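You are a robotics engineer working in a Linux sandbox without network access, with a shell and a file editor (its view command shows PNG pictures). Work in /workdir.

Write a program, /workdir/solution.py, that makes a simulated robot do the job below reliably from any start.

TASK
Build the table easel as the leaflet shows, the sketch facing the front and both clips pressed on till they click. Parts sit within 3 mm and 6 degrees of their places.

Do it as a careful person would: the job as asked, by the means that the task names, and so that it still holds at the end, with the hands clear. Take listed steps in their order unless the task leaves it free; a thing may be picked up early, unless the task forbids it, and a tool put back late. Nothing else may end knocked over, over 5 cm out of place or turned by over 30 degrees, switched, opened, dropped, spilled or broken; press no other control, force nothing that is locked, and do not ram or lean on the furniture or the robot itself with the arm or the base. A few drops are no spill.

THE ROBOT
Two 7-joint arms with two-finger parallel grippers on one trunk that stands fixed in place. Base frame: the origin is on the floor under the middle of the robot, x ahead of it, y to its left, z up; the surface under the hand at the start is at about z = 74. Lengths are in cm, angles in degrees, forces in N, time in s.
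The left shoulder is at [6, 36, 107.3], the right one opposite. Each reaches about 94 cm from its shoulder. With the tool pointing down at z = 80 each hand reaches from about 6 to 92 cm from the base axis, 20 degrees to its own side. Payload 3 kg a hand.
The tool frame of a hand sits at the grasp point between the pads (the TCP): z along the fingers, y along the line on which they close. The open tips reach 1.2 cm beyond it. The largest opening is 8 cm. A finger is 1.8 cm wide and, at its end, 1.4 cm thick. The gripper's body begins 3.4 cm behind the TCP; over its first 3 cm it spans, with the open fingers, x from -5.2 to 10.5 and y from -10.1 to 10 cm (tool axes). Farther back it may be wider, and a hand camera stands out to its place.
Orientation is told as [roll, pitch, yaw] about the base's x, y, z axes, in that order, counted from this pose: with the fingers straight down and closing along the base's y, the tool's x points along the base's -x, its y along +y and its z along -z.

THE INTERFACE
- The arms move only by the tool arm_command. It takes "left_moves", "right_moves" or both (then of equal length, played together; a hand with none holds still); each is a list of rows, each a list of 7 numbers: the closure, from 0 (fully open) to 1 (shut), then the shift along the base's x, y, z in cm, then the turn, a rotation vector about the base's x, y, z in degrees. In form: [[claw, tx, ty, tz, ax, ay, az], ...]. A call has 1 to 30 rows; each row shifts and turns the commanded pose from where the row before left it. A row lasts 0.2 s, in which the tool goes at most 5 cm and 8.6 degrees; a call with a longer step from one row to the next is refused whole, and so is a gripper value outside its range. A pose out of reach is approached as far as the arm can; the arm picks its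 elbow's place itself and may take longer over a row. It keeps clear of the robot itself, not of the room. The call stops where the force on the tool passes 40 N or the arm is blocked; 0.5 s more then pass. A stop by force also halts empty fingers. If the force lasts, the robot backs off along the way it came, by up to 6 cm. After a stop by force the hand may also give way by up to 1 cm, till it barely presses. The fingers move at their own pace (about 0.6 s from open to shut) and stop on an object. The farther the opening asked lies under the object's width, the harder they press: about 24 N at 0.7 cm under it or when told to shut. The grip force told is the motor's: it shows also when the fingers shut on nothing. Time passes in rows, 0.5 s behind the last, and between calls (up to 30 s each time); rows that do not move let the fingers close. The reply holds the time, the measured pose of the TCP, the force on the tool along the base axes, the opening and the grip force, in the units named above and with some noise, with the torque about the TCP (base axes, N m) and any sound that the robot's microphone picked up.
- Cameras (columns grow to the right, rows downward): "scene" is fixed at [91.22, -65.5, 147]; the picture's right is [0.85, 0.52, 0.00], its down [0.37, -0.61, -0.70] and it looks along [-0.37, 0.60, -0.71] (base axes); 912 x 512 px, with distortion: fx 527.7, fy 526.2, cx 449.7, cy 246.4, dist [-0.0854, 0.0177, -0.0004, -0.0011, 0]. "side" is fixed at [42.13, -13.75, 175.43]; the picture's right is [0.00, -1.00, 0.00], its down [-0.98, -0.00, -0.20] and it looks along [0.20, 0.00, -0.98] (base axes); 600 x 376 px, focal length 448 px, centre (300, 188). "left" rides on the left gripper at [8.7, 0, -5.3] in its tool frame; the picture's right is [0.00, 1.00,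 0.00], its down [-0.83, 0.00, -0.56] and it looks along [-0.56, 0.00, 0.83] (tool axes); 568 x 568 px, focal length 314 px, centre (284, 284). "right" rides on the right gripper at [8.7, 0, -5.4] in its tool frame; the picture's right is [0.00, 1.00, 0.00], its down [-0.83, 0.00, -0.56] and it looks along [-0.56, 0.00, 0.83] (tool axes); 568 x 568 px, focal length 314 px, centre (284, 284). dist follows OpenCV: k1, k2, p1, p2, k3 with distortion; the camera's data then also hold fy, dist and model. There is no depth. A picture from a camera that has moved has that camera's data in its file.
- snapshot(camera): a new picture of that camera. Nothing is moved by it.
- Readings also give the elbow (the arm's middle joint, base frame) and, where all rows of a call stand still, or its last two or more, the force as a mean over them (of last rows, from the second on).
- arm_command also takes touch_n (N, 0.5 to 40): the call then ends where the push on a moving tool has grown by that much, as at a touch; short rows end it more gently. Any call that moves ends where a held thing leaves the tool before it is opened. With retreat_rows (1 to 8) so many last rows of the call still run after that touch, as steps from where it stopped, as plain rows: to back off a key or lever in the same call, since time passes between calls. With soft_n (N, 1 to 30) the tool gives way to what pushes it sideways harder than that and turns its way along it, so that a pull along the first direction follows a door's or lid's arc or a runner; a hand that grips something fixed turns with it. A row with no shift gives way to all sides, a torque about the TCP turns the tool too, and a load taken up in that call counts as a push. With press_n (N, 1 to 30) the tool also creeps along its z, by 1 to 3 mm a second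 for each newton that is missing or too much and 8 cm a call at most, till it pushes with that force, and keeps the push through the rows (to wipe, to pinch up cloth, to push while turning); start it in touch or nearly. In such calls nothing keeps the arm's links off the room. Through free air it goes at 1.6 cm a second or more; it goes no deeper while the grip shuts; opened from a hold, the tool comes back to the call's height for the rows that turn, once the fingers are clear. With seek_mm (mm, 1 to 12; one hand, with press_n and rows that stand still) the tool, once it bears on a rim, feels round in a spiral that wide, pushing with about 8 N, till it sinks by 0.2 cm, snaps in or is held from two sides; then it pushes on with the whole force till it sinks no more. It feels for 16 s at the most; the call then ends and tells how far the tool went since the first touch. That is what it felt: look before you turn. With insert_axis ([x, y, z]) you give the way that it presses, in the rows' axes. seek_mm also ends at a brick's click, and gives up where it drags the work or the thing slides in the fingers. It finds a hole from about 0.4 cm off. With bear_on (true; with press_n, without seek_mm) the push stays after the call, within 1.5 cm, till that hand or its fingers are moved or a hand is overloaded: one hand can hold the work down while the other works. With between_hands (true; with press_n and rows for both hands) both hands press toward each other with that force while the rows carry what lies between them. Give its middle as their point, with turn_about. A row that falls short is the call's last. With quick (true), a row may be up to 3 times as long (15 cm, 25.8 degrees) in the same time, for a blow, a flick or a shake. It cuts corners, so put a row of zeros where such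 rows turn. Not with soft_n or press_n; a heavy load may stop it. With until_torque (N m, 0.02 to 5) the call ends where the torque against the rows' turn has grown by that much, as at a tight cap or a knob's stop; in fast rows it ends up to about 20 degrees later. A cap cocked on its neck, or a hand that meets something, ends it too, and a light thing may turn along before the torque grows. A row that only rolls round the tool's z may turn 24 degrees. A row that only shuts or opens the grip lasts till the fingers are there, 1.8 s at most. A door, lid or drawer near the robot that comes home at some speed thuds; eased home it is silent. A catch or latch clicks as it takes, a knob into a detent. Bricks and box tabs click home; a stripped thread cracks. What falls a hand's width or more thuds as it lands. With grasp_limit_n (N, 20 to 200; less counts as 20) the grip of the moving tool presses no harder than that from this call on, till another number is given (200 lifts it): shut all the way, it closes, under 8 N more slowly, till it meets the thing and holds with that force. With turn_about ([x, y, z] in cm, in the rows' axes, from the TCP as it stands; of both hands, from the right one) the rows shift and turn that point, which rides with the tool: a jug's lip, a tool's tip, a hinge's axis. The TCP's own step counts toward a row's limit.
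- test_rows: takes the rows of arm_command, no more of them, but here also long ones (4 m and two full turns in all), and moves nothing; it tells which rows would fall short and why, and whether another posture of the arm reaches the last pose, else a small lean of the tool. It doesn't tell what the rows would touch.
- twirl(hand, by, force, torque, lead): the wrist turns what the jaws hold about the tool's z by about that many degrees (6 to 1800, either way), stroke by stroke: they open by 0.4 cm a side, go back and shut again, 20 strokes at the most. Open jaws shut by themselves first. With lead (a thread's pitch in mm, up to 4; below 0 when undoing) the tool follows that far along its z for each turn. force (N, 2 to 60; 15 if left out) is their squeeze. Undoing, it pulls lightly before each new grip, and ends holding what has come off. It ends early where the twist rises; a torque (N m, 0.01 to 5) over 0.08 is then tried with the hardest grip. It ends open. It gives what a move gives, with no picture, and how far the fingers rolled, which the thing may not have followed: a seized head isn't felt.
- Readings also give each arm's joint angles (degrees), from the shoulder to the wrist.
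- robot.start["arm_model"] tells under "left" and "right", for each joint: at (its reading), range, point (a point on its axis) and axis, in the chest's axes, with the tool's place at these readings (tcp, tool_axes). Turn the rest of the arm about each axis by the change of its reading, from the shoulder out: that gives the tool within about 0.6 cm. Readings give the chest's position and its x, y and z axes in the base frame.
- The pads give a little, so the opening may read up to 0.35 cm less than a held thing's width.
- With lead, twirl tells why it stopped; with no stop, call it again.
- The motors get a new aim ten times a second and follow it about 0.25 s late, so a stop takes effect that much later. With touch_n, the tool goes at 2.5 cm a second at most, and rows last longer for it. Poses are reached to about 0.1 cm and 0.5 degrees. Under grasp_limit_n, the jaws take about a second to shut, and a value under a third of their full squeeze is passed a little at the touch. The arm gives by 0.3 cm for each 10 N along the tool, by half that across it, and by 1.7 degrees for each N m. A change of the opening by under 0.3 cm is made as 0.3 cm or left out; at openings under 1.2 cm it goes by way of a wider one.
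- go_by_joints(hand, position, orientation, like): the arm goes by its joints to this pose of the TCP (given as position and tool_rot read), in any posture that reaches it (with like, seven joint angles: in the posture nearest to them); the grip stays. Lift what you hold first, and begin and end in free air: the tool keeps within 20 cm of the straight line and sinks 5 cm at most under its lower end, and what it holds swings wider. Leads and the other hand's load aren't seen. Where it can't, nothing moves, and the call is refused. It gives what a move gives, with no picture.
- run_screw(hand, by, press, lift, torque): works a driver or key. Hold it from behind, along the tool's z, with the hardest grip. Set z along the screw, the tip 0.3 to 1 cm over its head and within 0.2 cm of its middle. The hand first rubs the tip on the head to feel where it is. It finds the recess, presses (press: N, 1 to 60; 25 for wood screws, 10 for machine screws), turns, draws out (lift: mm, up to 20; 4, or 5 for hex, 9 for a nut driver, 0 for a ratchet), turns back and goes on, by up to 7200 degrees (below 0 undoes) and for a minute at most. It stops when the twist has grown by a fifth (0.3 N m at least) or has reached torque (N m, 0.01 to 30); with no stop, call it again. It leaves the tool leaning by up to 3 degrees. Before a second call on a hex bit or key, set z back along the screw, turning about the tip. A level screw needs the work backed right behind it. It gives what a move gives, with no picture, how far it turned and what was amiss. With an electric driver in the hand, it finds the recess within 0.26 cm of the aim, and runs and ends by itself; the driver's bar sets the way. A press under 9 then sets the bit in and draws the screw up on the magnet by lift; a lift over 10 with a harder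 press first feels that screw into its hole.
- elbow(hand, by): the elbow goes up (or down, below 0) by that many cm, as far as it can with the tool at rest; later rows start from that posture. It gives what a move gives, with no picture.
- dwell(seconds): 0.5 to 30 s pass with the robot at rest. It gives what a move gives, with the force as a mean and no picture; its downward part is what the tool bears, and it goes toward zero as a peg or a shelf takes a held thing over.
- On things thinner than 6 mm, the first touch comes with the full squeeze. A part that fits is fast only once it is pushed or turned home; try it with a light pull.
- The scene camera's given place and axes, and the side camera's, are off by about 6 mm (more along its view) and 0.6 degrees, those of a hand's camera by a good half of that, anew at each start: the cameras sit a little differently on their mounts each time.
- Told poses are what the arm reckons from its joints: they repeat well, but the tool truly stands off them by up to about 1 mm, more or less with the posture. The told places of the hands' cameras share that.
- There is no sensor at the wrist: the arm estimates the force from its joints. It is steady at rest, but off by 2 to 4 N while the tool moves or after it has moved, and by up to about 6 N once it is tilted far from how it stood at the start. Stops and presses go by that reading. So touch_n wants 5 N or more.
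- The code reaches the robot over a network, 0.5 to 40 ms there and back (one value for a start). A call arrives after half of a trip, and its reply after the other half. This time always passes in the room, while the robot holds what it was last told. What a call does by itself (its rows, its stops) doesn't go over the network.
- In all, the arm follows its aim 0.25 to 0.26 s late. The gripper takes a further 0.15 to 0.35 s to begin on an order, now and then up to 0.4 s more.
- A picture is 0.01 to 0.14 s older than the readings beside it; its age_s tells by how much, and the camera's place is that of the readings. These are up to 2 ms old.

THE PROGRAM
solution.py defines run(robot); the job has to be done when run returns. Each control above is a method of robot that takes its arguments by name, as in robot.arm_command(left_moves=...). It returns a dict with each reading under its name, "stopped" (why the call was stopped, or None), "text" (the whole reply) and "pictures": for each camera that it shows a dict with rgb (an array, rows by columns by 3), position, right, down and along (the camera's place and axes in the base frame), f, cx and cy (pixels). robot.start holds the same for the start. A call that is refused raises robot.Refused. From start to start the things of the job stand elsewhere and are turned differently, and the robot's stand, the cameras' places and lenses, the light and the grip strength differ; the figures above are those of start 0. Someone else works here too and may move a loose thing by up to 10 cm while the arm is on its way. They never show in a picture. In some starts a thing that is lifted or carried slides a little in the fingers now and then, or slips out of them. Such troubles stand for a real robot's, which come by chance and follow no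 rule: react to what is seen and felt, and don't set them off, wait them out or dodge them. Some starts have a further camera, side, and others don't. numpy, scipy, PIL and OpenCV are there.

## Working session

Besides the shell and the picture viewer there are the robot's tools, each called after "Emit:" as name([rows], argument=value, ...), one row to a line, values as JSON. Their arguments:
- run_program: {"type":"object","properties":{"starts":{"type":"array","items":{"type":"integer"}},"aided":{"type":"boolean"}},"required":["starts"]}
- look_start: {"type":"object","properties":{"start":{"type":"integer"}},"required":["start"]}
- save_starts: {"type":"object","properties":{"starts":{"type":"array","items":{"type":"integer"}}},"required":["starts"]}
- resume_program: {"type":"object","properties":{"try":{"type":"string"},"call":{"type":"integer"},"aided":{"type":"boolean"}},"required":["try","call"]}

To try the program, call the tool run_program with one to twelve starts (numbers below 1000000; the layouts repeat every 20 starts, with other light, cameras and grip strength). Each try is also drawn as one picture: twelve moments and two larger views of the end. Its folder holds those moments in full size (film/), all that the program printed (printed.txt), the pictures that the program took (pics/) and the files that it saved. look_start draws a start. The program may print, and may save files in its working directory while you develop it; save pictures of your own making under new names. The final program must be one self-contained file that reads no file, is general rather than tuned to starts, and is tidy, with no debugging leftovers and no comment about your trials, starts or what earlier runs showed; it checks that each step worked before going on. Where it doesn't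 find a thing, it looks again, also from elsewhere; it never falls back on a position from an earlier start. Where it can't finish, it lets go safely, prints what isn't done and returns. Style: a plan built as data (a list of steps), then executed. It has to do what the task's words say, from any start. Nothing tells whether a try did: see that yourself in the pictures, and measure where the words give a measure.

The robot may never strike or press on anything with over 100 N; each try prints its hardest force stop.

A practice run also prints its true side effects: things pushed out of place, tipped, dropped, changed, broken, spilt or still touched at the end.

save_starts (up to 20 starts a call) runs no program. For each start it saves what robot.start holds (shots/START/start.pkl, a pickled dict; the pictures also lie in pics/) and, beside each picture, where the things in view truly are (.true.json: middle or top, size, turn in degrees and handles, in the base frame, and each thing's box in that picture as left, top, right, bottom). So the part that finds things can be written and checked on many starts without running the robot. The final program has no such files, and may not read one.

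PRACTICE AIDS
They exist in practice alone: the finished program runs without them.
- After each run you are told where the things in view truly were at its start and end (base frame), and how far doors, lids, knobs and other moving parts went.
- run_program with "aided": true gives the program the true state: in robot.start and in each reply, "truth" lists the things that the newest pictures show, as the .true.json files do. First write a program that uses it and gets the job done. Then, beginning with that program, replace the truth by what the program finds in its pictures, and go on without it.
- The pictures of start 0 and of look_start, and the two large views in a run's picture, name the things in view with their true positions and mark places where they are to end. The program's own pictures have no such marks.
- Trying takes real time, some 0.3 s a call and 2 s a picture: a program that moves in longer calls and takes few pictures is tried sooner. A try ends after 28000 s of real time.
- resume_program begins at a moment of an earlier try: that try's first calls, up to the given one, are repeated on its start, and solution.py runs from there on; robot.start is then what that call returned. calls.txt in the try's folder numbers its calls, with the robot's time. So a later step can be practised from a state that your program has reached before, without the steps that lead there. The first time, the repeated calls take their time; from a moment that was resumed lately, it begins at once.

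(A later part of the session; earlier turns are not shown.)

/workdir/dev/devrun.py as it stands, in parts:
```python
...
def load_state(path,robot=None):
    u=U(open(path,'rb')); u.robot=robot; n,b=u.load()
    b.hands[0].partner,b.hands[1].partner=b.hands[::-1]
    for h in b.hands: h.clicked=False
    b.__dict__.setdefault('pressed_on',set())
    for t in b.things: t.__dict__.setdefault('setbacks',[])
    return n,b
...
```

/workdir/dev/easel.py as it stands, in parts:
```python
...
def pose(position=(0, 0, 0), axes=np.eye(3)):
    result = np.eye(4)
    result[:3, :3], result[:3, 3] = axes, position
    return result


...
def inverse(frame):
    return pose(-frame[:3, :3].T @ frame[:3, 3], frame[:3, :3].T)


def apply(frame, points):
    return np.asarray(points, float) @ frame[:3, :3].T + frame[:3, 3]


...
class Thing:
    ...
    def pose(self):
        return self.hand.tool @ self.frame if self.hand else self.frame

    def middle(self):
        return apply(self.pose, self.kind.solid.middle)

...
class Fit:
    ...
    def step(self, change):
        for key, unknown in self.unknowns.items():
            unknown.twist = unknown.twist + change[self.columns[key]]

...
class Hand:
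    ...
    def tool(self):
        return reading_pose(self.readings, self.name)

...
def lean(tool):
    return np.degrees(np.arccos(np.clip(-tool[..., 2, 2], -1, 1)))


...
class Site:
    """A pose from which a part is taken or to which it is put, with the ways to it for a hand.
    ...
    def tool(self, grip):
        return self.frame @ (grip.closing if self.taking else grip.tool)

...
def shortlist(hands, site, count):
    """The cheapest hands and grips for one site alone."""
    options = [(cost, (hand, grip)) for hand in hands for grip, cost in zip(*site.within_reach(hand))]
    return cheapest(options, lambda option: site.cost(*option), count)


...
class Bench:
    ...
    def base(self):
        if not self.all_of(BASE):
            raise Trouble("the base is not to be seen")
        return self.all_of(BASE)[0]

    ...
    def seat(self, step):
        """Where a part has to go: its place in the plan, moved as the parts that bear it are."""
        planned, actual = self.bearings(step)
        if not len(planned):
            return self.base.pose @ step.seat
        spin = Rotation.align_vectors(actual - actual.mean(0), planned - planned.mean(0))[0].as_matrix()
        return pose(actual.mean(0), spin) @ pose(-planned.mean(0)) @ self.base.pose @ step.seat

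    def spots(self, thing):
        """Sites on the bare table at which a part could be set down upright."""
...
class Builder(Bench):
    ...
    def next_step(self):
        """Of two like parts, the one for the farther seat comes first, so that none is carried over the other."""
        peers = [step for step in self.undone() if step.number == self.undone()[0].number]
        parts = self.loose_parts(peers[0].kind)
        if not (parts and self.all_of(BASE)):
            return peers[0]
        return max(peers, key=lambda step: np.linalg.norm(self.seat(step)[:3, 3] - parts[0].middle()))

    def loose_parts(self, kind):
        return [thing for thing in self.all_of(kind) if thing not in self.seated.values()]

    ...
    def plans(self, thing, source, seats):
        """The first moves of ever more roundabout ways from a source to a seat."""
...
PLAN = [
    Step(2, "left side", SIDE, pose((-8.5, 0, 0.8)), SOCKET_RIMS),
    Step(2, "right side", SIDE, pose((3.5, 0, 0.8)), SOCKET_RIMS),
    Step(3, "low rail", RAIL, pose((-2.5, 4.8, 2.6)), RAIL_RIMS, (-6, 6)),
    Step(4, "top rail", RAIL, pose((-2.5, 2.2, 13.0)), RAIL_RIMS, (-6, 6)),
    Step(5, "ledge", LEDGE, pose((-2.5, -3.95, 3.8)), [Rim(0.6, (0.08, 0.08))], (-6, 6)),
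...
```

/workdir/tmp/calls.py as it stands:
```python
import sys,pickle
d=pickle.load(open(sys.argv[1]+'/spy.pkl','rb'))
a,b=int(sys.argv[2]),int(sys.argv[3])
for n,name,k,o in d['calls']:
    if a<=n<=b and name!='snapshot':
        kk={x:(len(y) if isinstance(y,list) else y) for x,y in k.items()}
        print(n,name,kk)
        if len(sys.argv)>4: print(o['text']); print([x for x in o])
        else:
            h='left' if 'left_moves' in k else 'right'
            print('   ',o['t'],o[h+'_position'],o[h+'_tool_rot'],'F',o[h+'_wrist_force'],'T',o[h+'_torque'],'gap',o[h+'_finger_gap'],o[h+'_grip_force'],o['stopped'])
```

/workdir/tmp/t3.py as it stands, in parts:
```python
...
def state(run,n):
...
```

```bash
cd /workdir; cat > tmp/w1.py <<'E'
import sys,pickle,re,glob; sys.path.insert(0,'/workdir/dev')
import numpy as np, easel, devrun
for run in sys.argv[1:]:
    d=pickle.load(open(run+'/spy.pkl','rb'))
    st=sorted(glob.glob(run+'/state_*.pkl'),key=lambda p:int(re.findall(r'state_(\d+)',p)[0]))[-1]
    B=devrun.load_state(st)[1].base.pose
    notes={}
    for l in open(run+'/log.txt'):
        w=l.split()
        if len(w)>3 and w[2] in('centre',): notes[int(w[0])]='c'+w[3]
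        if len(w)>3 and w[2] in('pressed',): notes[int(w[0])+1]='P'
        if len(w)>3 and w[2]=='====': notes[int(w[0])+1]='|'+w[-1]
        if len(w)>3 and w[2]=='released': notes[int(w[0])]='rel'
    out=[];last=None;base=None
    pics={p['call']:p for p in d['pics']}
    for n in range(1,max(pics)+1):
        p=pics.get(n)
        if p and p['truth']:
            t=p['truth']; t=t['things'] if isinstance(t,dict) else t
            g=lambda nm:[x for x in t if x['name']==nm]
            if g('easel base'): base=np.array(g('easel base')[0]['centre'])
            if g('drawing board') and base is not None:
                v=(np.array(g('drawing board')[0]['centre'])-base)@B[:3,:3]-[-2.5,-0.472,11.84]
                if abs(v).max()<0.6 and (last is None or np.abs(v-last).max()>0.01):
                    out.append('(%.2f %.2f)'%tuple(v[:2])); last=v
        if n in notes and (last is not None): out.append(notes[n])
    print(run[-2:],' '.join(out))
E
python3 tmp/w1.py runs/037_start4[45789] runs/037_start5?
```

```text
44 (0.02 -0.02) (-0.09 -0.12) (-0.09 -0.02) rel |clip P (0.01 -0.13) c-0.03 (0.01 -0.12) rel |clip (-0.09 -0.12) P (-0.09 -0.12) c-0.01 (-0.09 -0.12) rel |cup |cup |cup rel
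45 (0.02 -0.11) (0.12 -0.21) (0.02 -0.11) rel |clip P (0.02 -0.21) c-0.07 (0.02 -0.11) c-0.05 c-0.01 (0.02 -0.11) rel |clip (0.12 -0.11) P (0.12 -0.11) c0.18 (-0.08 -0.11) c0.08 c0.02 (-0.08 -0.11) rel |cup (-0.18 -0.11) rel
47 (0.09 0.01) (0.18 0.04) (0.08 0.01) rel |clip (0.18 0.04) (0.21 -0.06) P P (0.23 -0.15) (0.21 -0.06) P (0.14 -0.18) c-0.07 c-0.05 (0.14 -0.18) rel |clip (0.11 -0.08) P (0.04 -0.21) c0.04 (-0.08 -0.13) rel |cup rel
48 (0.08 -0.21) (0.15 -0.14) rel |clip P P (0.08 -0.21) P P (0.01 -0.14) P P P P (-0.13 -0.14) (-0.13 -0.14) |clip (-0.06 -0.07) (-0.13 -0.14) (-0.06 -0.07) (0.01 -0.14) P (0.29 -0.14) c0.3 (0.01 -0.14) c0.15 (-0.06 -0.21) c-0.01 (0.01 -0.14) rel |clip P (0.08 -0.21) c-0.02 (0.15 -0.14) rel |cup rel
49 (-0.09 -0.07) (-0.15 0.01) (-0.23 -0.06) rel |clip P (-0.03 -0.15) c0.02 (-0.01 -0.01) rel |clip (0.05 -0.09) P P P P (-0.09 -0.07) (-0.01 -0.01) P P P P (0.19 -0.10) (0.13 -0.02) (0.05 -0.09) (0.11 -0.16) (0.13 -0.02) (0.05 -0.09) (0.13 -0.02) (0.05 -0.09) |clip P (0.05 -0.09) c0.09 c0.07 (-0.03 -0.15) c0.02 (0.05 -0.09) rel |cup rel
50 (0.09 -0.19) (0.09 -0.19) rel |clip P (0.23 -0.36) c0.21 (0.14 -0.32) c0.1 c0.05 c0.02 (0.09 -0.19) rel |clip P (0.10 -0.41) c0.11 c0.13 (0.01 -0.37) c0.07 (-0.09 -0.33) c0.01 (-0.14 -0.20) rel |cup rel
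51 (0.00 -0.10) (0.10 -0.08) rel |clip P (0.02 -0.20) c0.03 (0.00 -0.10) rel |clip P (-0.10 -0.12) c-0.06 c-0.02 (-0.10 -0.12) rel |cup rel
52 (0.04 -0.20) (0.04 -0.20) rel |clip |clip P (0.04 -0.20) c0.04 (0.04 -0.20) rel |clip P (-0.06 -0.20) c0.05 c0.01 (-0.17 -0.10) rel |cup |cup |cup |cup |cup |cup |cup |cup |cup |cup |cup |cup |cup |cup
53 (0.03 -0.25) (0.03 -0.25) (0.01 -0.15) rel |clip |clip P (0.22 -0.21) c0.16 (0.13 -0.23) c0.03 (0.13 -0.23) rel |clip P (0.22 -0.21) c0.11 (0.13 -0.23) c-0.01 (0.22 -0.21) rel |cup |cup rel
54 (0.10 -0.10) (0.01 -0.06) rel |clip (-0.03 -0.15) P (0.06 -0.19) c0.14 (0.06 -0.19) c0.06 (0.06 -0.19) c0.04 (-0.03 -0.15) rel |clip P (0.19 -0.15) c0.14 (0.06 -0.19) c0.05 (0.10 -0.10) rel |cup |cup |cup |cup |cup rel
55 (-0.07 -0.13) (-0.07 -0.13) rel |clip P (0.02 -0.24) c0.08 c0.04 (0.03 -0.14) rel |clip P (0.02 -0.24) c0.06 c0.09 c0.05 (-0.07 -0.13) c-0.01 (-0.07 -0.13) rel |cup rel
```

View /workdir/runs/037_start53/film.png

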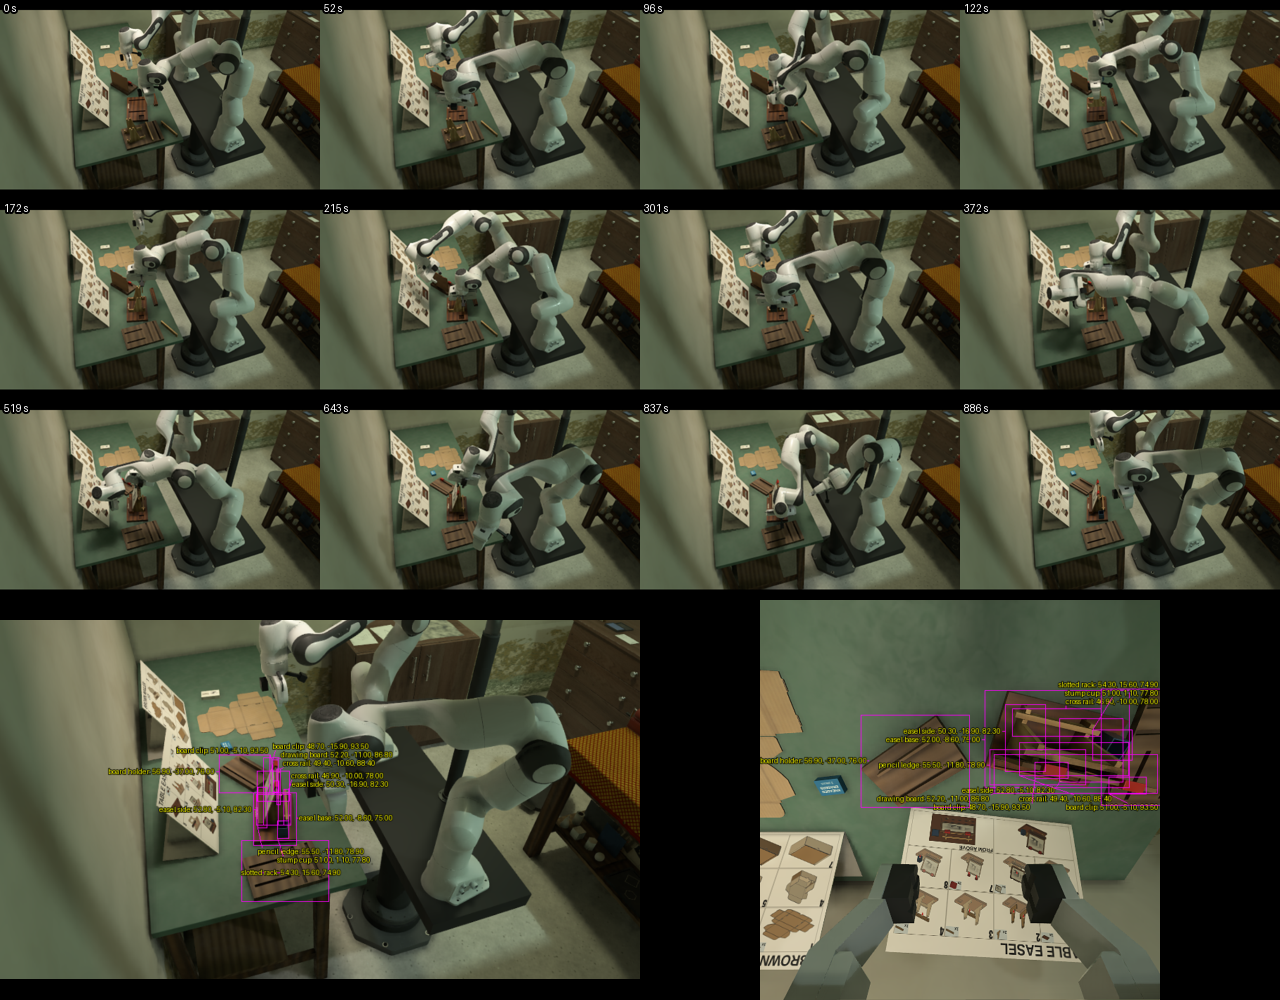

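```bash
cd /workdir; cat > tmp/w2.py <<'E'
import sys,pickle,re,glob; sys.path.insert(0,'/workdir/dev')
import numpy as np, easel, devrun
from easel import *
for run in sys.argv[1:]:
    L=[l.split() for l in open(run+'/log.txt')]
    n=[int(w[0]) for w in L if len(w)>3 and w[2]=='====' and w[3]=='cup'][0]
    b=devrun.load_state(f'{run}/state_{n}.pkl')[1]
    off=lambda name:apply(inverse(b.base.pose),b.seated[name].middle())-apply([s for s in PLAN if s.name==name][0].seat,b.seated[name].kind.solid.middle)
    txt=open(run+'/log.txt').read()
    T=[np.array(x.split(),float) for x in re.findall(r'\[([^\]]*)\]',re.findall(r'TRUE.*',txt)[0])]
    fixed=np.mean([T[i] for i in (0,1,2,4)],0)
    print(run[-2:],'centre',re.findall(r'centre (\S+)',txt)[-1],'after',off('board').round(2),off('left clip').round(2)[0],off('right clip').round(2)[0],'review',re.findall(r'seated board \[(\S+)',txt)[-1],'true',(T[5]-fixed).round(2)[:2],(np.mean(T[6:8],0)-fixed).round(2)[:2])
E
python3 tmp/w2.py runs/037_start4[45789] runs/037_start5?
```

```text
44 centre -0.01 after [-0.06 -0.16 -0.04] -0.05 -0.02 review -0.04 true [-0.07 -0.08] [0.02 0.07]
45 centre 0.02 after [-0.03 -0.15  0.04] -0.06 -0.05 review -0.15 true [-0.2  -0.11] [-0.17  0.02]
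47 centre 0.04 after [-0.09 -0.18 -0.02] -0.05 -0.04 review -0.11 true [-0.13 -0.14] [-0.03 -0.03]
48 centre -0.02 after [ 0.09 -0.14 -0.02] 0.1 0.1 review 0.16 true [ 0.07 -0.04] [0.07 0.11]
49 centre 0.02 after [-0.01 -0.1  -0.02] 0.02 0.03 review -0.03 true [ 0.01 -0.05] [0.   0.14]
50 centre 0.01 after [-0.02 -0.08 -0.01] 0.01 0.02 review -0.07 true [-0.14 -0.08] [-0.12  0.05]
51 centre -0.02 after [-0.12 -0.14 -0.03] -0.1 -0.1 review -0.14 true [-0.12 -0.09] [-0.11  0.08]
52 centre 0.01 after [-0.08 -0.   -0.1 ] -0.03 -0.04 review -0.17 true [-0.17 -0.15] [-0.13  0.02]
53 centre -0.01 after [ 0.13 -0.12 -0.05] 0.12 0.1 review 0.09 true [ 0.13 -0.12] [ 0.14 -0.01]
54 centre 0.05 after [ 0.06 -0.12 -0.02] 0.05 0.07 review 0.07 true [ 0.08 -0.03] [0.05 0.01]
55 centre -0.01 after [-0.04 -0.1  -0.04] -0.02 -0.03 review -0.01 true [-0.02 -0.1 ] [-0.02  0.01]
```

```bash
cd /workdir; cat tmp/t3.py tmp/diag.py tmp/u3.py tmp/v8.py; grep -A12 "^532 " runs/037_start52/log.txt | cut -c1-170 | head -20; sed -n '/^532 /,/^562 /p' runs/037_start52/log.txt | grep -E "found|moved|seeking" ; sed -n '/^112 /,/^145 /p' runs/037_start46/log.txt | grep -E "found|moved|seeking"
```

```text
import sys; sys.path.insert(0,'/workdir/dev')
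from tools import *
import devrun
def state(run,n):
    _,b=devrun.load_state(f'{run}/state_{n}.pkl')
    d=pickle.load(open(run+'/spy.pkl','rb')); H={h.name:h for h in b.hands}; V={}
    for p in d['pics']:
        p=dict(p); p['rgb']=cv2.imdecode(p['rgb'],1); V[p['call']]=(p,H[p['arm']])
    def view(c):
        for n_,name,k,o in d['calls']:
            if n_<c and name!='snapshot': b.hands[0].readings.update(o)
        if c not in V: return None
        return View(V[c][0],V[c][1])
    return b,view
import sys,time; sys.path.insert(0,'/workdir/tmp')
from t3 import *
np.set_printoptions(precision=2,suppress=True,linewidth=150)
def who(b,hand,solid,frame,thing=None):
    named=[('backdrop',b.backdrop),('arm',arm_points(hand.partner.chain,hand.partner.posture,hand.partner.tool,hand.partner.gap))]+[(t.kind.name,apply(t.pose,t.kind.outline)) for t in b.things if t is not thing]
    return min((round(solid.distance(apply(inverse(frame),p)).min(),2),n) for n,p in named)
def route(b,hand,goal,heights=(0,104,112,120,128)):
    t=b.held(hand); room=b.with_arm(b.room(t),hand.partner); load=t and (t.kind.solid,t.frame); chain=hand.chain; start=hand.tool
    (last,),(reached,)=chain.solve([goal],margin=2); print('goal',goal[:3,3],last,reached,'from',start[:3,3],hand.posture)
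    print(' ends',room.spare(start,hand.gap,load),room.arm_clearance(chain,hand.posture),room.spare(goal,hand.gap,load),room.arm_clearance(chain,last))
    for height in heights:
        raised = [shifted(end, Z * max(height - end[2, 3], 0)) for end in (start, goal)]
        sol=chain.solve(raised, [hand.posture, last],margin=2)
        corners = [hand.posture, *sol[0], last]
        postures = np.vstack([np.linspace(a, b_, int(np.abs(b_ - a).max() / 2) + 2)[1:] for a, b_ in zip(corners, corners[1:])])
        tools = chain.forward(postures)[0]
        sp=np.array([[*room.spare(x,hand.gap,load),room.arm_clearance(chain,p)] for x,p in zip(tools,postures)])
        print(' ',height,sol[1],sp.min(0),sp.argmin(0),len(sp),who(b,hand,GRIPPER,tools[sp[:,0].argmin()],t))
import sys; sys.path.insert(0,'/workdir/dev')
from tools import *
ims=[]
class V: pass
for a in sys.argv[2:]:
    r,cs=a.split(':'); d=pickle.load(open('runs/'+r+'/spy.pkl','rb'))
    for p in d['pics']:
        if p['call'] in map(int,cs.split(',')):
            v=V(); v.rgb=cv2.imdecode(p['rgb'],1); im=overlay(v,[],float(sys.argv[1])).copy(); cv2.putText(im,str(p['call']),(4,16),0,.6,(0,255,255),2); ims.append(im)
grid(ims,min(len(ims),max(1,int(1300/ims[0].shape[1]))))
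import sys,glob; sys.path.insert(0,'/workdir/tmp')
from diag import *
b,view=state('runs/036_start43',225); step=b.next_step(); t=b.loose_parts(RAIL)[0]
print(t.pose, t.middle(), apply(t.pose,RAIL.solid.corners)[:,2].min())
room=b.room(t); src=Site(RAIL,t.pose,room,taking=True)
for h in b.hands:
    gs,cs=src.within_reach(h); o=np.argsort(cs)[:6]
    for i in o:
        g=gs[i]; print(h.name,round(cs[i],1),g.tool[:3,3],room.spare(src.tool(g),src.gap(g)),src.empty_way(g)[0],src.loaded_way(g)[0])
b,view=state('runs/036_start39',400); step=b.next_step(); t,src,m=b.choose(step); print(m.action)
for c in (404,405):
  v=view(c)
  if v: 
    b.measure_easel([v],roughly=True); b.measure_hold(t,[v])
for grace in (0,.12):
  room=b.room(t); room.grace=grace
  site=Site(CUP,b.seat(step)@nearest_twin(CUP,b.seat(step),m.site.frame),room,Z,m.site.depth)
  for g in InHand(t,room).grips:
    tool=site.tool(g); print(site.room.spare(tool,site.gap(g)),who(b,m.hand,GRIPPER,tool,t),site.empty_way(g)[0],site.loaded_way(g)[0],site.cost(m.hand,g))
532 699s heard thud
532 699s PRINT Looking again, because stopped in row 6 (left hand): the held thing left the tool; the commanded pose is now the measured one.
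532 699s TROUBLE stopped in row 6 (left hand): the held thing left the tool; the commanded pose is now the measured one
562 742s seeking cup 1 False 0
562 742s seeking cup 14 False 0.95
562 742s found cup 0.95 [71.09 2.91 75.89] [0.01 1 0]
562 742s measure si 0.81/281 si 0.86/400 ra 0.97/531 ra 0.85/413 le 0.85/637 bo 0.93/1543 cl 0.93/340 cl 0.90/223 ba 0.83/1222 [0 0 -0.04]
562 742s   seated left side [-0.03 0.04 0.02 -0.06 0.06 0.04]
562 742s   seated right side [0 0.05 -0.02 -0.02 0.11 0.04]
562 742s   seated low rail [-0.03 0.05 -0.01 -0.21 0.14 0.03]
562 742s   seated top rail [0.01 0.03 0.01 0.12 0.15 0.35]
562 742s   seated ledge [0 -0.01 -0.01 0.24 0.15 -0.1]
562 742s   seated board [-0.15 -0.21 -0.06 -1.1 0.07 0.06]
562 742s   seated left clip [-0.16 0.09 -0.06 0.02 0.55 0.06]
562 742s   seated right clip [-0.11 0.08 -0.06 -0.42 -0.31 -0.29]
562 742s seeking cup 1 False 0
145 210s seeking rail 4 False 0.05
```

```bash
cd /workdir; sed -n '/^145 /,/^167 /p' runs/037_start46/log.txt | cut -c1-150| head -14; python3 tmp/u3.py 0.75 037_start46:114,118,121 037_start52:536,538,540; python3 tmp/calls.py runs/037_start46 105 116 | cut -c1-200
```

```text
145 210s seeking rail 4 False 0.05
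145 210s seeking rail 14 False 0.53
145 210s seeking rail 8 True 0.79
145 210s found rail 0.79 [37.11 32.54 75.39] [0 0 1]
145 210s measure si 0.94/629 si 0.94/872 ba 0.83/2212 [0.02 0.03 0.02]
145 210s   seated left side [-0.02 0.02 -0.01 -0.16 0.08 -0.11]
145 210s   seated right side [0.02 0.01 -0.02 -0.15 0.07 0.06]
145 210s ==== low rail
145 210s PRINT Looking again, because no grip leads from where the rail is to its seat.
145 210s TROUBLE no grip leads from where the rail is to its seat
167 273s measure si 0.93/272 si 0.93/460 ba 0.84/1281 [0 0.02 0.03]
105 arm_command {'left_moves': 8, 'touch_n': 8}
    159.4 [49.17, 33.1, 77.39] [-0.2, -0.2, 89.8] F [-0.6, -0.6, 0.7] T [-0.07, -0.1, -0.15] gap 2.48 0.1 None
107 arm_command {'left_moves': 2}
    160.5 [49.21, 33.02, 77.39] [0.2, 0.0, 89.8] F [0.3, 0.0, 0.3] T [0.0, -0.01, -0.1] gap 2.48 0.0 None
108 arm_command {'left_moves': 1}
    161.6 [49.21, 33.02, 77.39] [0.2, 0.0, 89.8] F [0.3, 0.0, 0.3] T [-0.01, -0.01, -0.1] gap 0.85 25.2 None
109 arm_command {'left_moves': 4}
    162.9 [49.16, 33.05, 79.26] [0.3, 0.0, 89.8] F [-0.2, -0.4, -1.9] T [0.02, -0.1, -0.06] gap 0.79 25.4 None
110 arm_command {'left_moves': 1}
    163.6 [49.24, 33.1, 80.81] [0.3, 0.1, 89.8] F [0.0, -0.3, -1.0] T [0.0, -0.21, -0.17] gap 0.79 25.0 None
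111 test_rows {'left_moves': 29}Traceback (most recent call last):
  File "/workdir/tmp/calls.py", line 11, in <module>
    print('   ',o['t'],o[h+'_position'],o[h+'_tool_rot'],'F',o[h+'_wrist_force'],'T',o[h+'_torque'],'gap',o[h+'_finger_gap'],o[h+'_grip_force'],o['stopped'])
                ~^^^^^
KeyError: 't'
```

View /workdir/tmp/a.png

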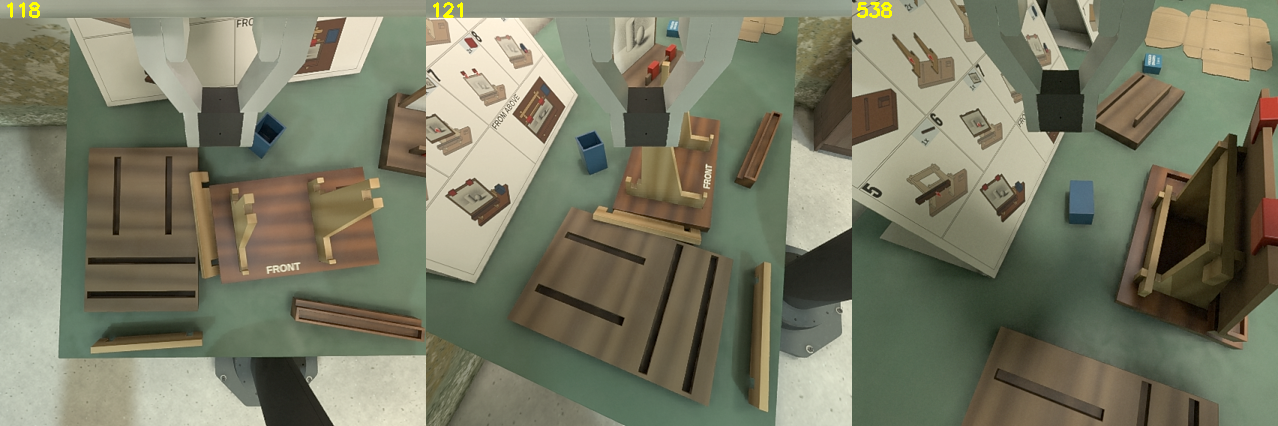

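```bash
cd /workdir; sed -i "s/name!='snapshot'/name=='arm_command'/" tmp/calls.py; sed -n '/^97 /,/^145 /p' runs/037_start46/log.txt | cut -c1-150| head -16; cat > tmp/w3.py <<'E'
import sys,glob; sys.path.insert(0,'/workdir/tmp')
from diag import *
b,view=state('runs/037_start46',145)
for t in b.things: print(t.kind.name,t.middle(),t.pose[2,:3])
b,view=state('runs/037_start52',562)
for t in b.things: print(t.kind.name,t.middle(),t.pose[2,:3])
E
python3 tmp/w3.py
```

```text
97 137s measure si 0.97/468 ba 0.66/363 [0.09 0.08 0.11]
97 137s released 0.97 [0 0.05 -0.03 -0.04 0.04 -0.19]
97 137s ==== low rail
97 137s way low rail put in left [0.6 0 2.6] 0.9 0.04 [59.01 13.6 76.63] None
103 156s relocate rail 0.99 1 224 (1 [1 1 1]) [0 -0.03 0] [-0.88 -0.02 0.13]
106 159s relocate rail 0.98 0.98 123 (0.98 [1 0.98 0.99]) [0.02 -0.02 0] [-0.3 -0.03 0.01]
108 162s gripped 0.85 25.2 [0.3 0 0.3]
112 168s heard thud
112 168s PRINT Looking again, because stopped in row 18 (left hand): the held thing left the tool; the commanded pose is now the measured one.
112 168s TROUBLE stopped in row 18 (left hand): the held thing left the tool; the commanded pose is now the measured one
145 210s seeking rail 4 False 0.05
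base [54.48 10.55 75.05] [0. 0. 1.]
rack [54.16 33.63 74.93] [-0. -0.  1.]
holder [ 67.33 -15.18  75.95] [-0.  0.  1.]
side [53.53 19.01 82.33] [ 0. -0.  1.]
side [54.9   7.06 82.34] [ 0. -0.  1.]
board [ 71.27 -16.01  82.24] [-0.  0.  1.]
clip [ 63.39 -18.47  77.82] [-0.    0.03  1.  ]
clip [ 64.99 -10.62  77.84] [-0.    0.02  1.  ]
ledge [40.17  1.3  75.18] [-0. -0.  1.]
rail [37.12 32.52 75.42] [0.   0.01 1.  ]
cup [67.71 14.9  77.04] [0. 0. 1.]
rail [37.11 32.54 75.39] [0. 0. 1.]
base [54.61  3.51 75.07] [0. 0. 1.]
rack [61.87 30.79 75.02] [-0. -0.  1.]
holder [ 67.42 -24.15  76.1 ] [0. 0. 1.]
side [54.56  0.01 82.36] [-0.  0.  1.]
side [54.89 12.03 82.38] [ 0. -0.  1.]
board [54.13  6.18 86.87] [-0.   -0.34  0.94]
clip [56.4   0.6  93.61] [ 0.01 -0.33  0.95]
rail [56.9   5.96 88.48] [-0.  0.  1.]
rail [59.53  5.91 78.07] [0. 0. 1.]
ledge [50.71  6.12 79.  ] [-0.  0.  1.]
clip [56.69 11.63 93.6 ] [-0.01 -0.32  0.95]
cup [71.09  2.91 75.89] [0.01 1.   0.  ]
```

```bash
cd /workdir; cat > tmp/w3.py <<'E'
import sys,glob; sys.path.insert(0,'/workdir/tmp')
from diag import *
b,view=state('runs/037_start52',562); step=b.next_step(); t=b.loose_parts(CUP)[0]
room=b.room(t); src=Site(CUP,t.pose,room,taking=True); print(t.pose)
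for h in b.hands:
    for c,(hh,g) in shortlist([h],src,6): print(h.name,round(c,1),g.tool[:3,3],g.tool[:3,2],lean(src.tool(g)).round())
seats=[Site(step.kind, b.seat(step) @ twin, room, Z, 1.7) for twin in step.kind.twins]
for h in b.hands:
    for c,(hh,g) in shortlist([h],seats[0],4): print('seat',h.name,round(c,1),g.tool[:3,3],g.tool[:3,2])
t0=time.time(); sp=b.spots(t); print(len(sp),[s.frame[:2,3] for s in sp[::5]][:12],time.time()-t0)
for r in b.plans(t,src,seats): print(r and (r[0][0],r[0][1].action),time.time()-t0)
E
python3 tmp/w3.py
```

```text
[[ 0.95 -0.01  0.32 70.14]
 [ 0.32 -0.   -0.95  5.75]
 [ 0.01  1.    0.   75.89]
 [ 0.    0.    0.    1.  ]]
right 5.9 [0.  1.1 0.8] [ 0.   -0.87 -0.5 ] 30.0
right 5.9 [0.  1.1 0.8] [ 0.   -0.87 -0.5 ] 30.0
right 6.3 [0.  1.1 0.8] [ 0.   -0.79 -0.61] 37.0
seat right 1.1 [1.1 0.  4.6] [-0.38  0.   -0.92]
seat right 1.4 [1.1 0.  4.6] [-0.5   0.   -0.87]
seat right 1.4 [0.  0.  4.6] [-0.5   0.   -0.87]
seat right 1.6 [1.1 0.  5.3] [-0.38  0.   -0.92]
148 [array([ 43.2, -20.8]), array([ 44. , -26.8]), array([38.8, 30.4]), array([ 41.6, -32.4]), array([ 39.2, -16. ]), array([44.4, 34.8]), array([ 45.6, -37.2]), array([ 49.6, -19.6]), array([79.6, 38. ]), array([38. , 24.4]), array([ 52.8, -14.4]), array([ 48.4, -31.6])] 0.23564887046813965
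[] 3.3975327014923096
[] 10.209383726119995
[] 17.12550401687622
[] 24.044941425323486
[] 24.045080423355103
[] 24.045669078826904
```

```bash
cd /workdir; awk '$1>=51 && $1<=186' runs/037_start47/log.txt | grep -v " rim " | cut -c1-130 | awk 'NR<=22 || NR>=84' | head -50
```

```text
51 94s measure ba 0.99/361
51 94s released 0.89 [0 -0.01 -0.02 0.17 0.16 0.1]
51 94s ==== left side
51 94s way left side put in left [0 0.7 12.3] 0.9 0.32 [40.84 9.15 74.84] None
54 98s relocate side 0.99 0.96 137 (0.96 [0.97 0.94 0.93]) [-0.01 0.01 0.03] [0 -0.08 0.21]
57 101s relocate side 1 0.96 214 (0.96 [0.98 0.87 0.92]) [-0.04 0.01 -0.06] [-0.04 -0.06 -0.07]
59 104s gripped 0.85 37.7 [1.4 0.6 0]
64 109s measure si 0.87/178 ba 0.84/226
64 109s refit side 0.83 (0.94 218) [-0.01 -0.01 -0.09] [-0.05 0.19 -0.22]
64 109s measure si 0.87/178 ba 0.84/232 si 0.94/218
64 109s at [6.68] [[-0.1 0.05]] 0
65 109s measure si 0.88/187 ba 0.85/231
65 109s measure si 0.88/187 ba 0.86/229 si 0.93/218
65 109s at [6.77] [[-0.09 0.07]] 0
68 120s measure si 0.92/185 ba 0.63/262
68 120s measure si 0.94/185 ba 0.63/264 si 0.87/218
68 120s at [2.02] [[-0.02 0.2]] 0
71 124s down -0.35 True [1.28] [[0 0.13]] [-0.2 1.3 -0.3]
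72 124s measure si 0.90/174 ba 0.63/254
72 124s measure si 0.90/174 ba 0.63/254 si 0.87/218
72 124s at [1.25] [[0 0.12]] 0
76 128s down -0.35 True [1.33] [[0.07 -0.03]] [-0.6 1.1 -0.1]
152 199s measure si 0.91/168 ba 0.53/299 si 0.78/219
152 199s at [1.19] [[-0.12 -0.16]] 0
154 202s PRINT Looking again, because the part does not go in.
154 202s TROUBLE the part does not go in
166 221s measure si 0.95/195 ba 0.97/602 [0.03 -0.01 -0.02]
166 221s   seated right side [0.01 -0.01 0 -0.07 -0.12 0.17]
166 221s ==== left side
166 221s way left side put in left [0.02 0.7 12.21] 0.9 0.29 [40.87 9.15 74.84] None
171 229s measure si 0.91/183 ba 0.84/226
171 229s measure si 0.91/183 ba 0.85/226 si 0.94/219
171 229s at [6.65] [[0.03 -0.01]] 0
172 229s measure si 0.88/183 ba 0.85/228
172 229s measure si 0.87/183 ba 0.85/228 si 0.94/219
172 229s at [6.66] [[0.04 0.01]] 0
175 239s measure si 0.87/180 ba 0.74/180
175 239s measure si 0.87/181 ba 0.74/184 si 0.86/219
175 239s at [2.1] [[-0.01 -0.07]] 0
178 243s down -0.35 False [0.81] [[0.04 0.02]] [0.2 0.8 -1.6]
179 243s measure si 0.91/174 ba 0.57/259
179 243s measure si 0.91/174 ba 0.57/263 si 0.85/218
179 243s at [0.81] [[-0.01 -0.02]] 0
181 246s home 0 [0.08] [[-0.01 -0.03]] [-0.3 0.4 6.1] (0 0)
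182 246s measure si 0.92/153 ba 0.54/254
182 246s measure si 0.92/153 ba 0.54/261 si 0.85/212
182 246s at [0.01] [[-0.02 -0.03]] 0
186 250s measure si 0.86/185 ba 0.73/238
186 250s released 0.98 [-0.06 -0.03 -0.02 0.49 0.15 -0.23]
186 250s ==== low rail
```

```bash
cd /workdir; awk '$1>=304 && $1<=461' runs/037_start48/log.txt | grep -E " (way|at|down|home|pressed|refit|watcher|centre) " | cut -c1-120 | head -64
```

```text
304 400s way right clip put in right [0 0 2] 1.3 18.69 [67.1 7.55 92.38] None
319 422s at [6.46] [[-0.08 -1]] 0
322 428s watcher [8.51 24.32 22.18] 27.92
324 428s at [6.66] [[0.07 -0.98]] 0
328 432s at [2.3] [[-0.04 0]] 0
331 436s down -0.35 False [1.1] [[-0.03 -0.02]] [0.3 -0.3 0.9]
333 436s at [1.06] [[-0.01 0.02]] 0
336 441s down -0.35 False [0.42] [[0.07 -0.01]] [-1 -0.2 4.1]
338 441s refit clip 0.81 (0.91 79) [-0.04 0 0.06] [-0.32 -2.5 -0.02]
338 441s at [0.39] [[-0.1 -0.04]] 0
342 447s down -0.35 False [0.29] [[0.11 -0.03]] [0.1 -0.2 2.4]
344 447s at [0.25] [[-0.04 -0.01]] 0
346 450s home 0 [0.22] [[0.06 0]] [-2.4 1.6 8.2] (0 0)
347 453s pressed 18 False [0.16] [[0.26 0]] [-4.1 3 17]
348 456s pressed 30 False [0.06] [[0.54 0.04]] [-5.7 7.4 27.8]
351 457s at [0.24] [[-0.09 -0.01]] 0
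353 461s home 0 [0.2] [[0.09 -0.03]] [-4.1 6.4 21.5] (0 0)
354 464s pressed 18 False [0.22] [[0.03 -0.02]] [-3.6 4.7 17.4]
355 467s pressed 30 False [0.13] [[0.26 0]] [-4.9 6.5 29.9]
358 468s at [0.33] [[-0.09 -0.02]] 0
360 471s home 0 [0.24] [[0.13 0.01]] [-3.6 4.5 24.8] (0 0)
361 474s pressed 18 False [0.3] [[0.02 -0.02]] [-3.2 3 17.3]
362 477s pressed 30 False [0.23] [[0.18 -0.03]] [-5.7 7.2 28.6]
365 478s at [0.32] [[-0.12 0.01]] 0
367 481s home 0 [0.23] [[0.16 0.01]] [-4.3 4.4 23.2] (0 0)
368 484s pressed 18 False [0.28] [[-0.05 0]] [-2.7 2.8 17.7]
369 487s pressed 30 False [0.19] [[0.26 0]] [-4.4 6.9 29]
372 488s at [0.29] [[-0.17 0.03]] 0
389 518s way right clip put in right [0.07 0 2.11] 1.3 19.28 [66.88 7.27 92.25] None
395 531s refit clip 0.75 (0.82 94) [0.05 0.01 -0.05] [-0.26 1.97 -0.2]
395 531s at [6.61] [[-0.03 -1.07]] 0
398 538s watcher [8.21 24.45 22.14] 27.92
400 538s at [6.62] [[0.05 -1.14]] 0
404 541s at [2.23] [[-0.06 -0.07]] 0
407 546s down -0.35 False [1.02] [[0 0]] [-0.8 -0.8 0.1]
409 546s at [1.04] [[0.09 0]] 0
412 550s down -0.35 False [0.44] [[0.11 -0.02]] [-1.7 1.1 4]
414 550s at [0.42] [[-0.04 -0.02]] 0
418 556s down -0.35 False [0.37] [[0.06 -0.04]] [-1.9 0.6 4.7]
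420 556s at [0.37] [[0.03 -0.03]] 0
424 561s down -0.35 False [0.4] [[0.15 -0.02]] [-1.2 1.2 3.1]
426 561s refit clip 0.72 (0.79 82) [-0.02 0 0] [-0.02 0.81 -0.07]
426 561s at [0.41] [[0.19 0]] 0
430 567s down -0.35 False [0.42] [[-0.02 -0.04]] [-1.3 0.2 4.6]
432 567s at [0.39] [[-0.03 -0.03]] 0
436 573s down -0.35 False [0.39] [[0.17 -0.04]] [-0.9 0.3 3.7]
438 573s at [0.44] [[0.17 -0.04]] 0
442 578s down -0.35 False [0.12] [[-0.13 -0.01]] [-0.1 -0.9 0.6]
444 578s at [0.1] [[-0.13 0]] 0
446 582s home 0 [0.04] [[0.06 0.02]] [-1.2 0.1 4.7] (0 0)
447 585s pressed 18 True [-0.14] [[0.24 -0.04]] [-4 3.2 16.7]
450 586s at [-0.08] [[-0.1 -0.04]] 0
450 586s centre 0.3
453 588s at [-0.13] [[-0.22 0]] 0
453 588s centre 0.15
456 590s refit clip 0.73 (0.85 74) [-0.07 -0.01 0.09] [-0.44 -2.62 0.04]
456 590s at [-0.22] [[-0.4 0]] 0
456 590s centre -0.01
461 595s way left clip put in right [0 0 2] 1.3 19.79 [59.16 -0.38 92.33] None
```

```bash
cd /workdir; python3 - <<'E'
import glob
for f in sorted(glob.glob('runs/03[467]_*/log.txt')):
    cur=None
    for l in open(f):
        w=l.split()
        if len(w)<4: continue
        if w[2]=='====': cur=[w[0],w[3:],False]
        if w[2]=='watcher': cur[2]=True
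        if w[2]=='rim' and not cur[2]: print(f[5:16],cur[:2]); cur[2]=True
E
awk '$1>=342 && $1<=480' runs/037_start49/log.txt | grep -E " (way|at|down|home|pressed|refit|watcher|centre) " | cut -c1-100 | awk 'NR<=13 || NR>=36' | head -36; awk '$1>=383 && $1<=395' runs/037_start44/log.txt | cut -c1-170;  awk '$1>=470 && $1<=480' runs/037_start54/log.txt | cut -c1-170 | tail -6
```

```text
034_start25 ['230', ['ledge']]
034_start27 ['20', ['right', 'side']]
034_start27 ['48', ['left', 'side']]
034_start29 ['231', ['board']]
034_start30 ['92', ['low', 'rail']]
034_start30 ['213', ['ledge']]
036_start33 ['100', ['low', 'rail']]
036_start36 ['251', ['board']]
036_start39 ['257', ['board']]
036_start39 ['290', ['left', 'clip']]
037_start45 ['213', ['ledge']]
037_start45 ['248', ['board']]
037_start45 ['329', ['right', 'clip']]
037_start47 ['20', ['right', 'side']]
037_start47 ['51', ['left', 'side']]
037_start47 ['166', ['left', 'side']]
037_start49 ['269', ['board']]
037_start50 ['100', ['low', 'rail']]
342 451s way right clip put in right [0 0 2] 1.3 19.54 [56.47 -5.94 92.24] None
357 476s at [6.65] [[-0.13 -1]] 0
360 484s watcher [10.98 23.62 21.85] 45.68
362 484s at [6.73] [[0.03 -1.06]] 0
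366 487s at [2.41] [[0.03 -0.05]] 0
369 492s down -0.35 False [1.07] [[-0.01 -0.06]] [0.9 1.7 -1.1]
371 492s at [1.01] [[-0.11 -0.07]] 0
374 497s down -0.35 False [0.39] [[0 -0.02]] [0.7 1.9 2.6]
376 497s refit clip 0.64 (0.71 92) [-0.01 -0.01 0.01] [0.28 -1.55 0.13]
376 497s at [0.38] [[-0.13 -0.02]] 0
380 503s down -0.35 False [0.34] [[0.06 0.02]] [-1.8 0.4 3]
382 503s at [0.32] [[0 -0.03]] 0
384 507s home 0 [0.34] [[0.04 0]] [-0.5 1 -0.2] (0 0)
420 558s down -0.35 False [0.37] [[-0.1 0.01]] [1.1 3.5 3.1]
422 558s at [0.37] [[-0.08 0.02]] 0
426 563s down -0.35 False [0.41] [[0.14 -0.07]] [0.2 3.2 3.6]
428 563s at [0.4] [[0.18 -0.01]] 0
432 569s down -0.35 False [0.39] [[-0.07 0.01]] [0.9 2.7 3.4]
434 569s at [0.35] [[-0.07 -0.05]] 0
438 575s down -0.35 False [0.32] [[0.04 -0.05]] [0 2.7 2.8]
440 575s at [0.37] [[0.03 -0.04]] 0
444 580s down -0.35 False [0.37] [[0.28 -0.04]] [1.4 3.2 2.8]
446 580s at [0.39] [[0.25 -0.05]] 0
450 586s down -0.35 False [0.37] [[0 -0.01]] [1.1 2.6 4.6]
452 586s at [0.37] [[0.02 -0.04]] 0
456 592s down -0.35 False [0.39] [[-0.2 -0.02]] [1.1 2.9 2.8]
458 592s at [0.46] [[-0.3 -0.01]] 0
462 598s down -0.35 False [0.47] [[0.06 0.06]] [-0.5 2.9 3.7]
464 598s refit clip 0.68 (0.97 73) [0.38 -0.02 -0.02] [0.19 7.12 -0.12]
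464 598s at [0.31] [[0.52 0.07]] 0
480 629s way right clip put in right [0.08 -0.06 1.46] 1.3 37.73 [56.37 -5.85 92.29] None
383 496s measure si 0.81/98 si 0.80/178 ra 0.95/87 ra 0.88/282 le 0.56/144 bo 0.85/241 cl 0.95/81 ba 0.86/437 [-0.02 0.1 0]
383 496s released 0.87 [0.06 0.02 0.05 -0.2 -0.53 0.13]
383 496s ==== cup
383 496s way cup put in left [0 -1.1 6] 3.6 22.54 [61.13 13.58 74.81] None
389 517s relocate cup 0.93 1 92 (1 [1 1 1]) [0.02 0.05 -0.06] [0.02 0.04 -0.33]
392 521s relocate cup 0.66 0.22 116 (0.22 [0.32 0.08 0.06]) [0.84 0.5 0.01] [-0.01 0.03 1.66]
393 522s PRINT Looking again, because the fingers did not get round the part.
393 522s TROUBLE the fingers did not get round the part
470 601s ==== cup
470 601s way cup put in right [1.1 0 5.3] 3.6 22.59 [61.75 1.96 74.82] None
475 613s relocate cup 0.96 1 97 (1 [1 1 1]) [0 0.04 -0.04] [0 0.03 -0.66]
478 616s relocate cup 0 0.05 187 (0.05 [0.04 0.08 0.01]) [0.35 0.38 0] [0 0 0.1]
479 618s PRINT Looking again, because the fingers did not get round the part.
479 618s TROUBLE the fingers did not get round the part
```

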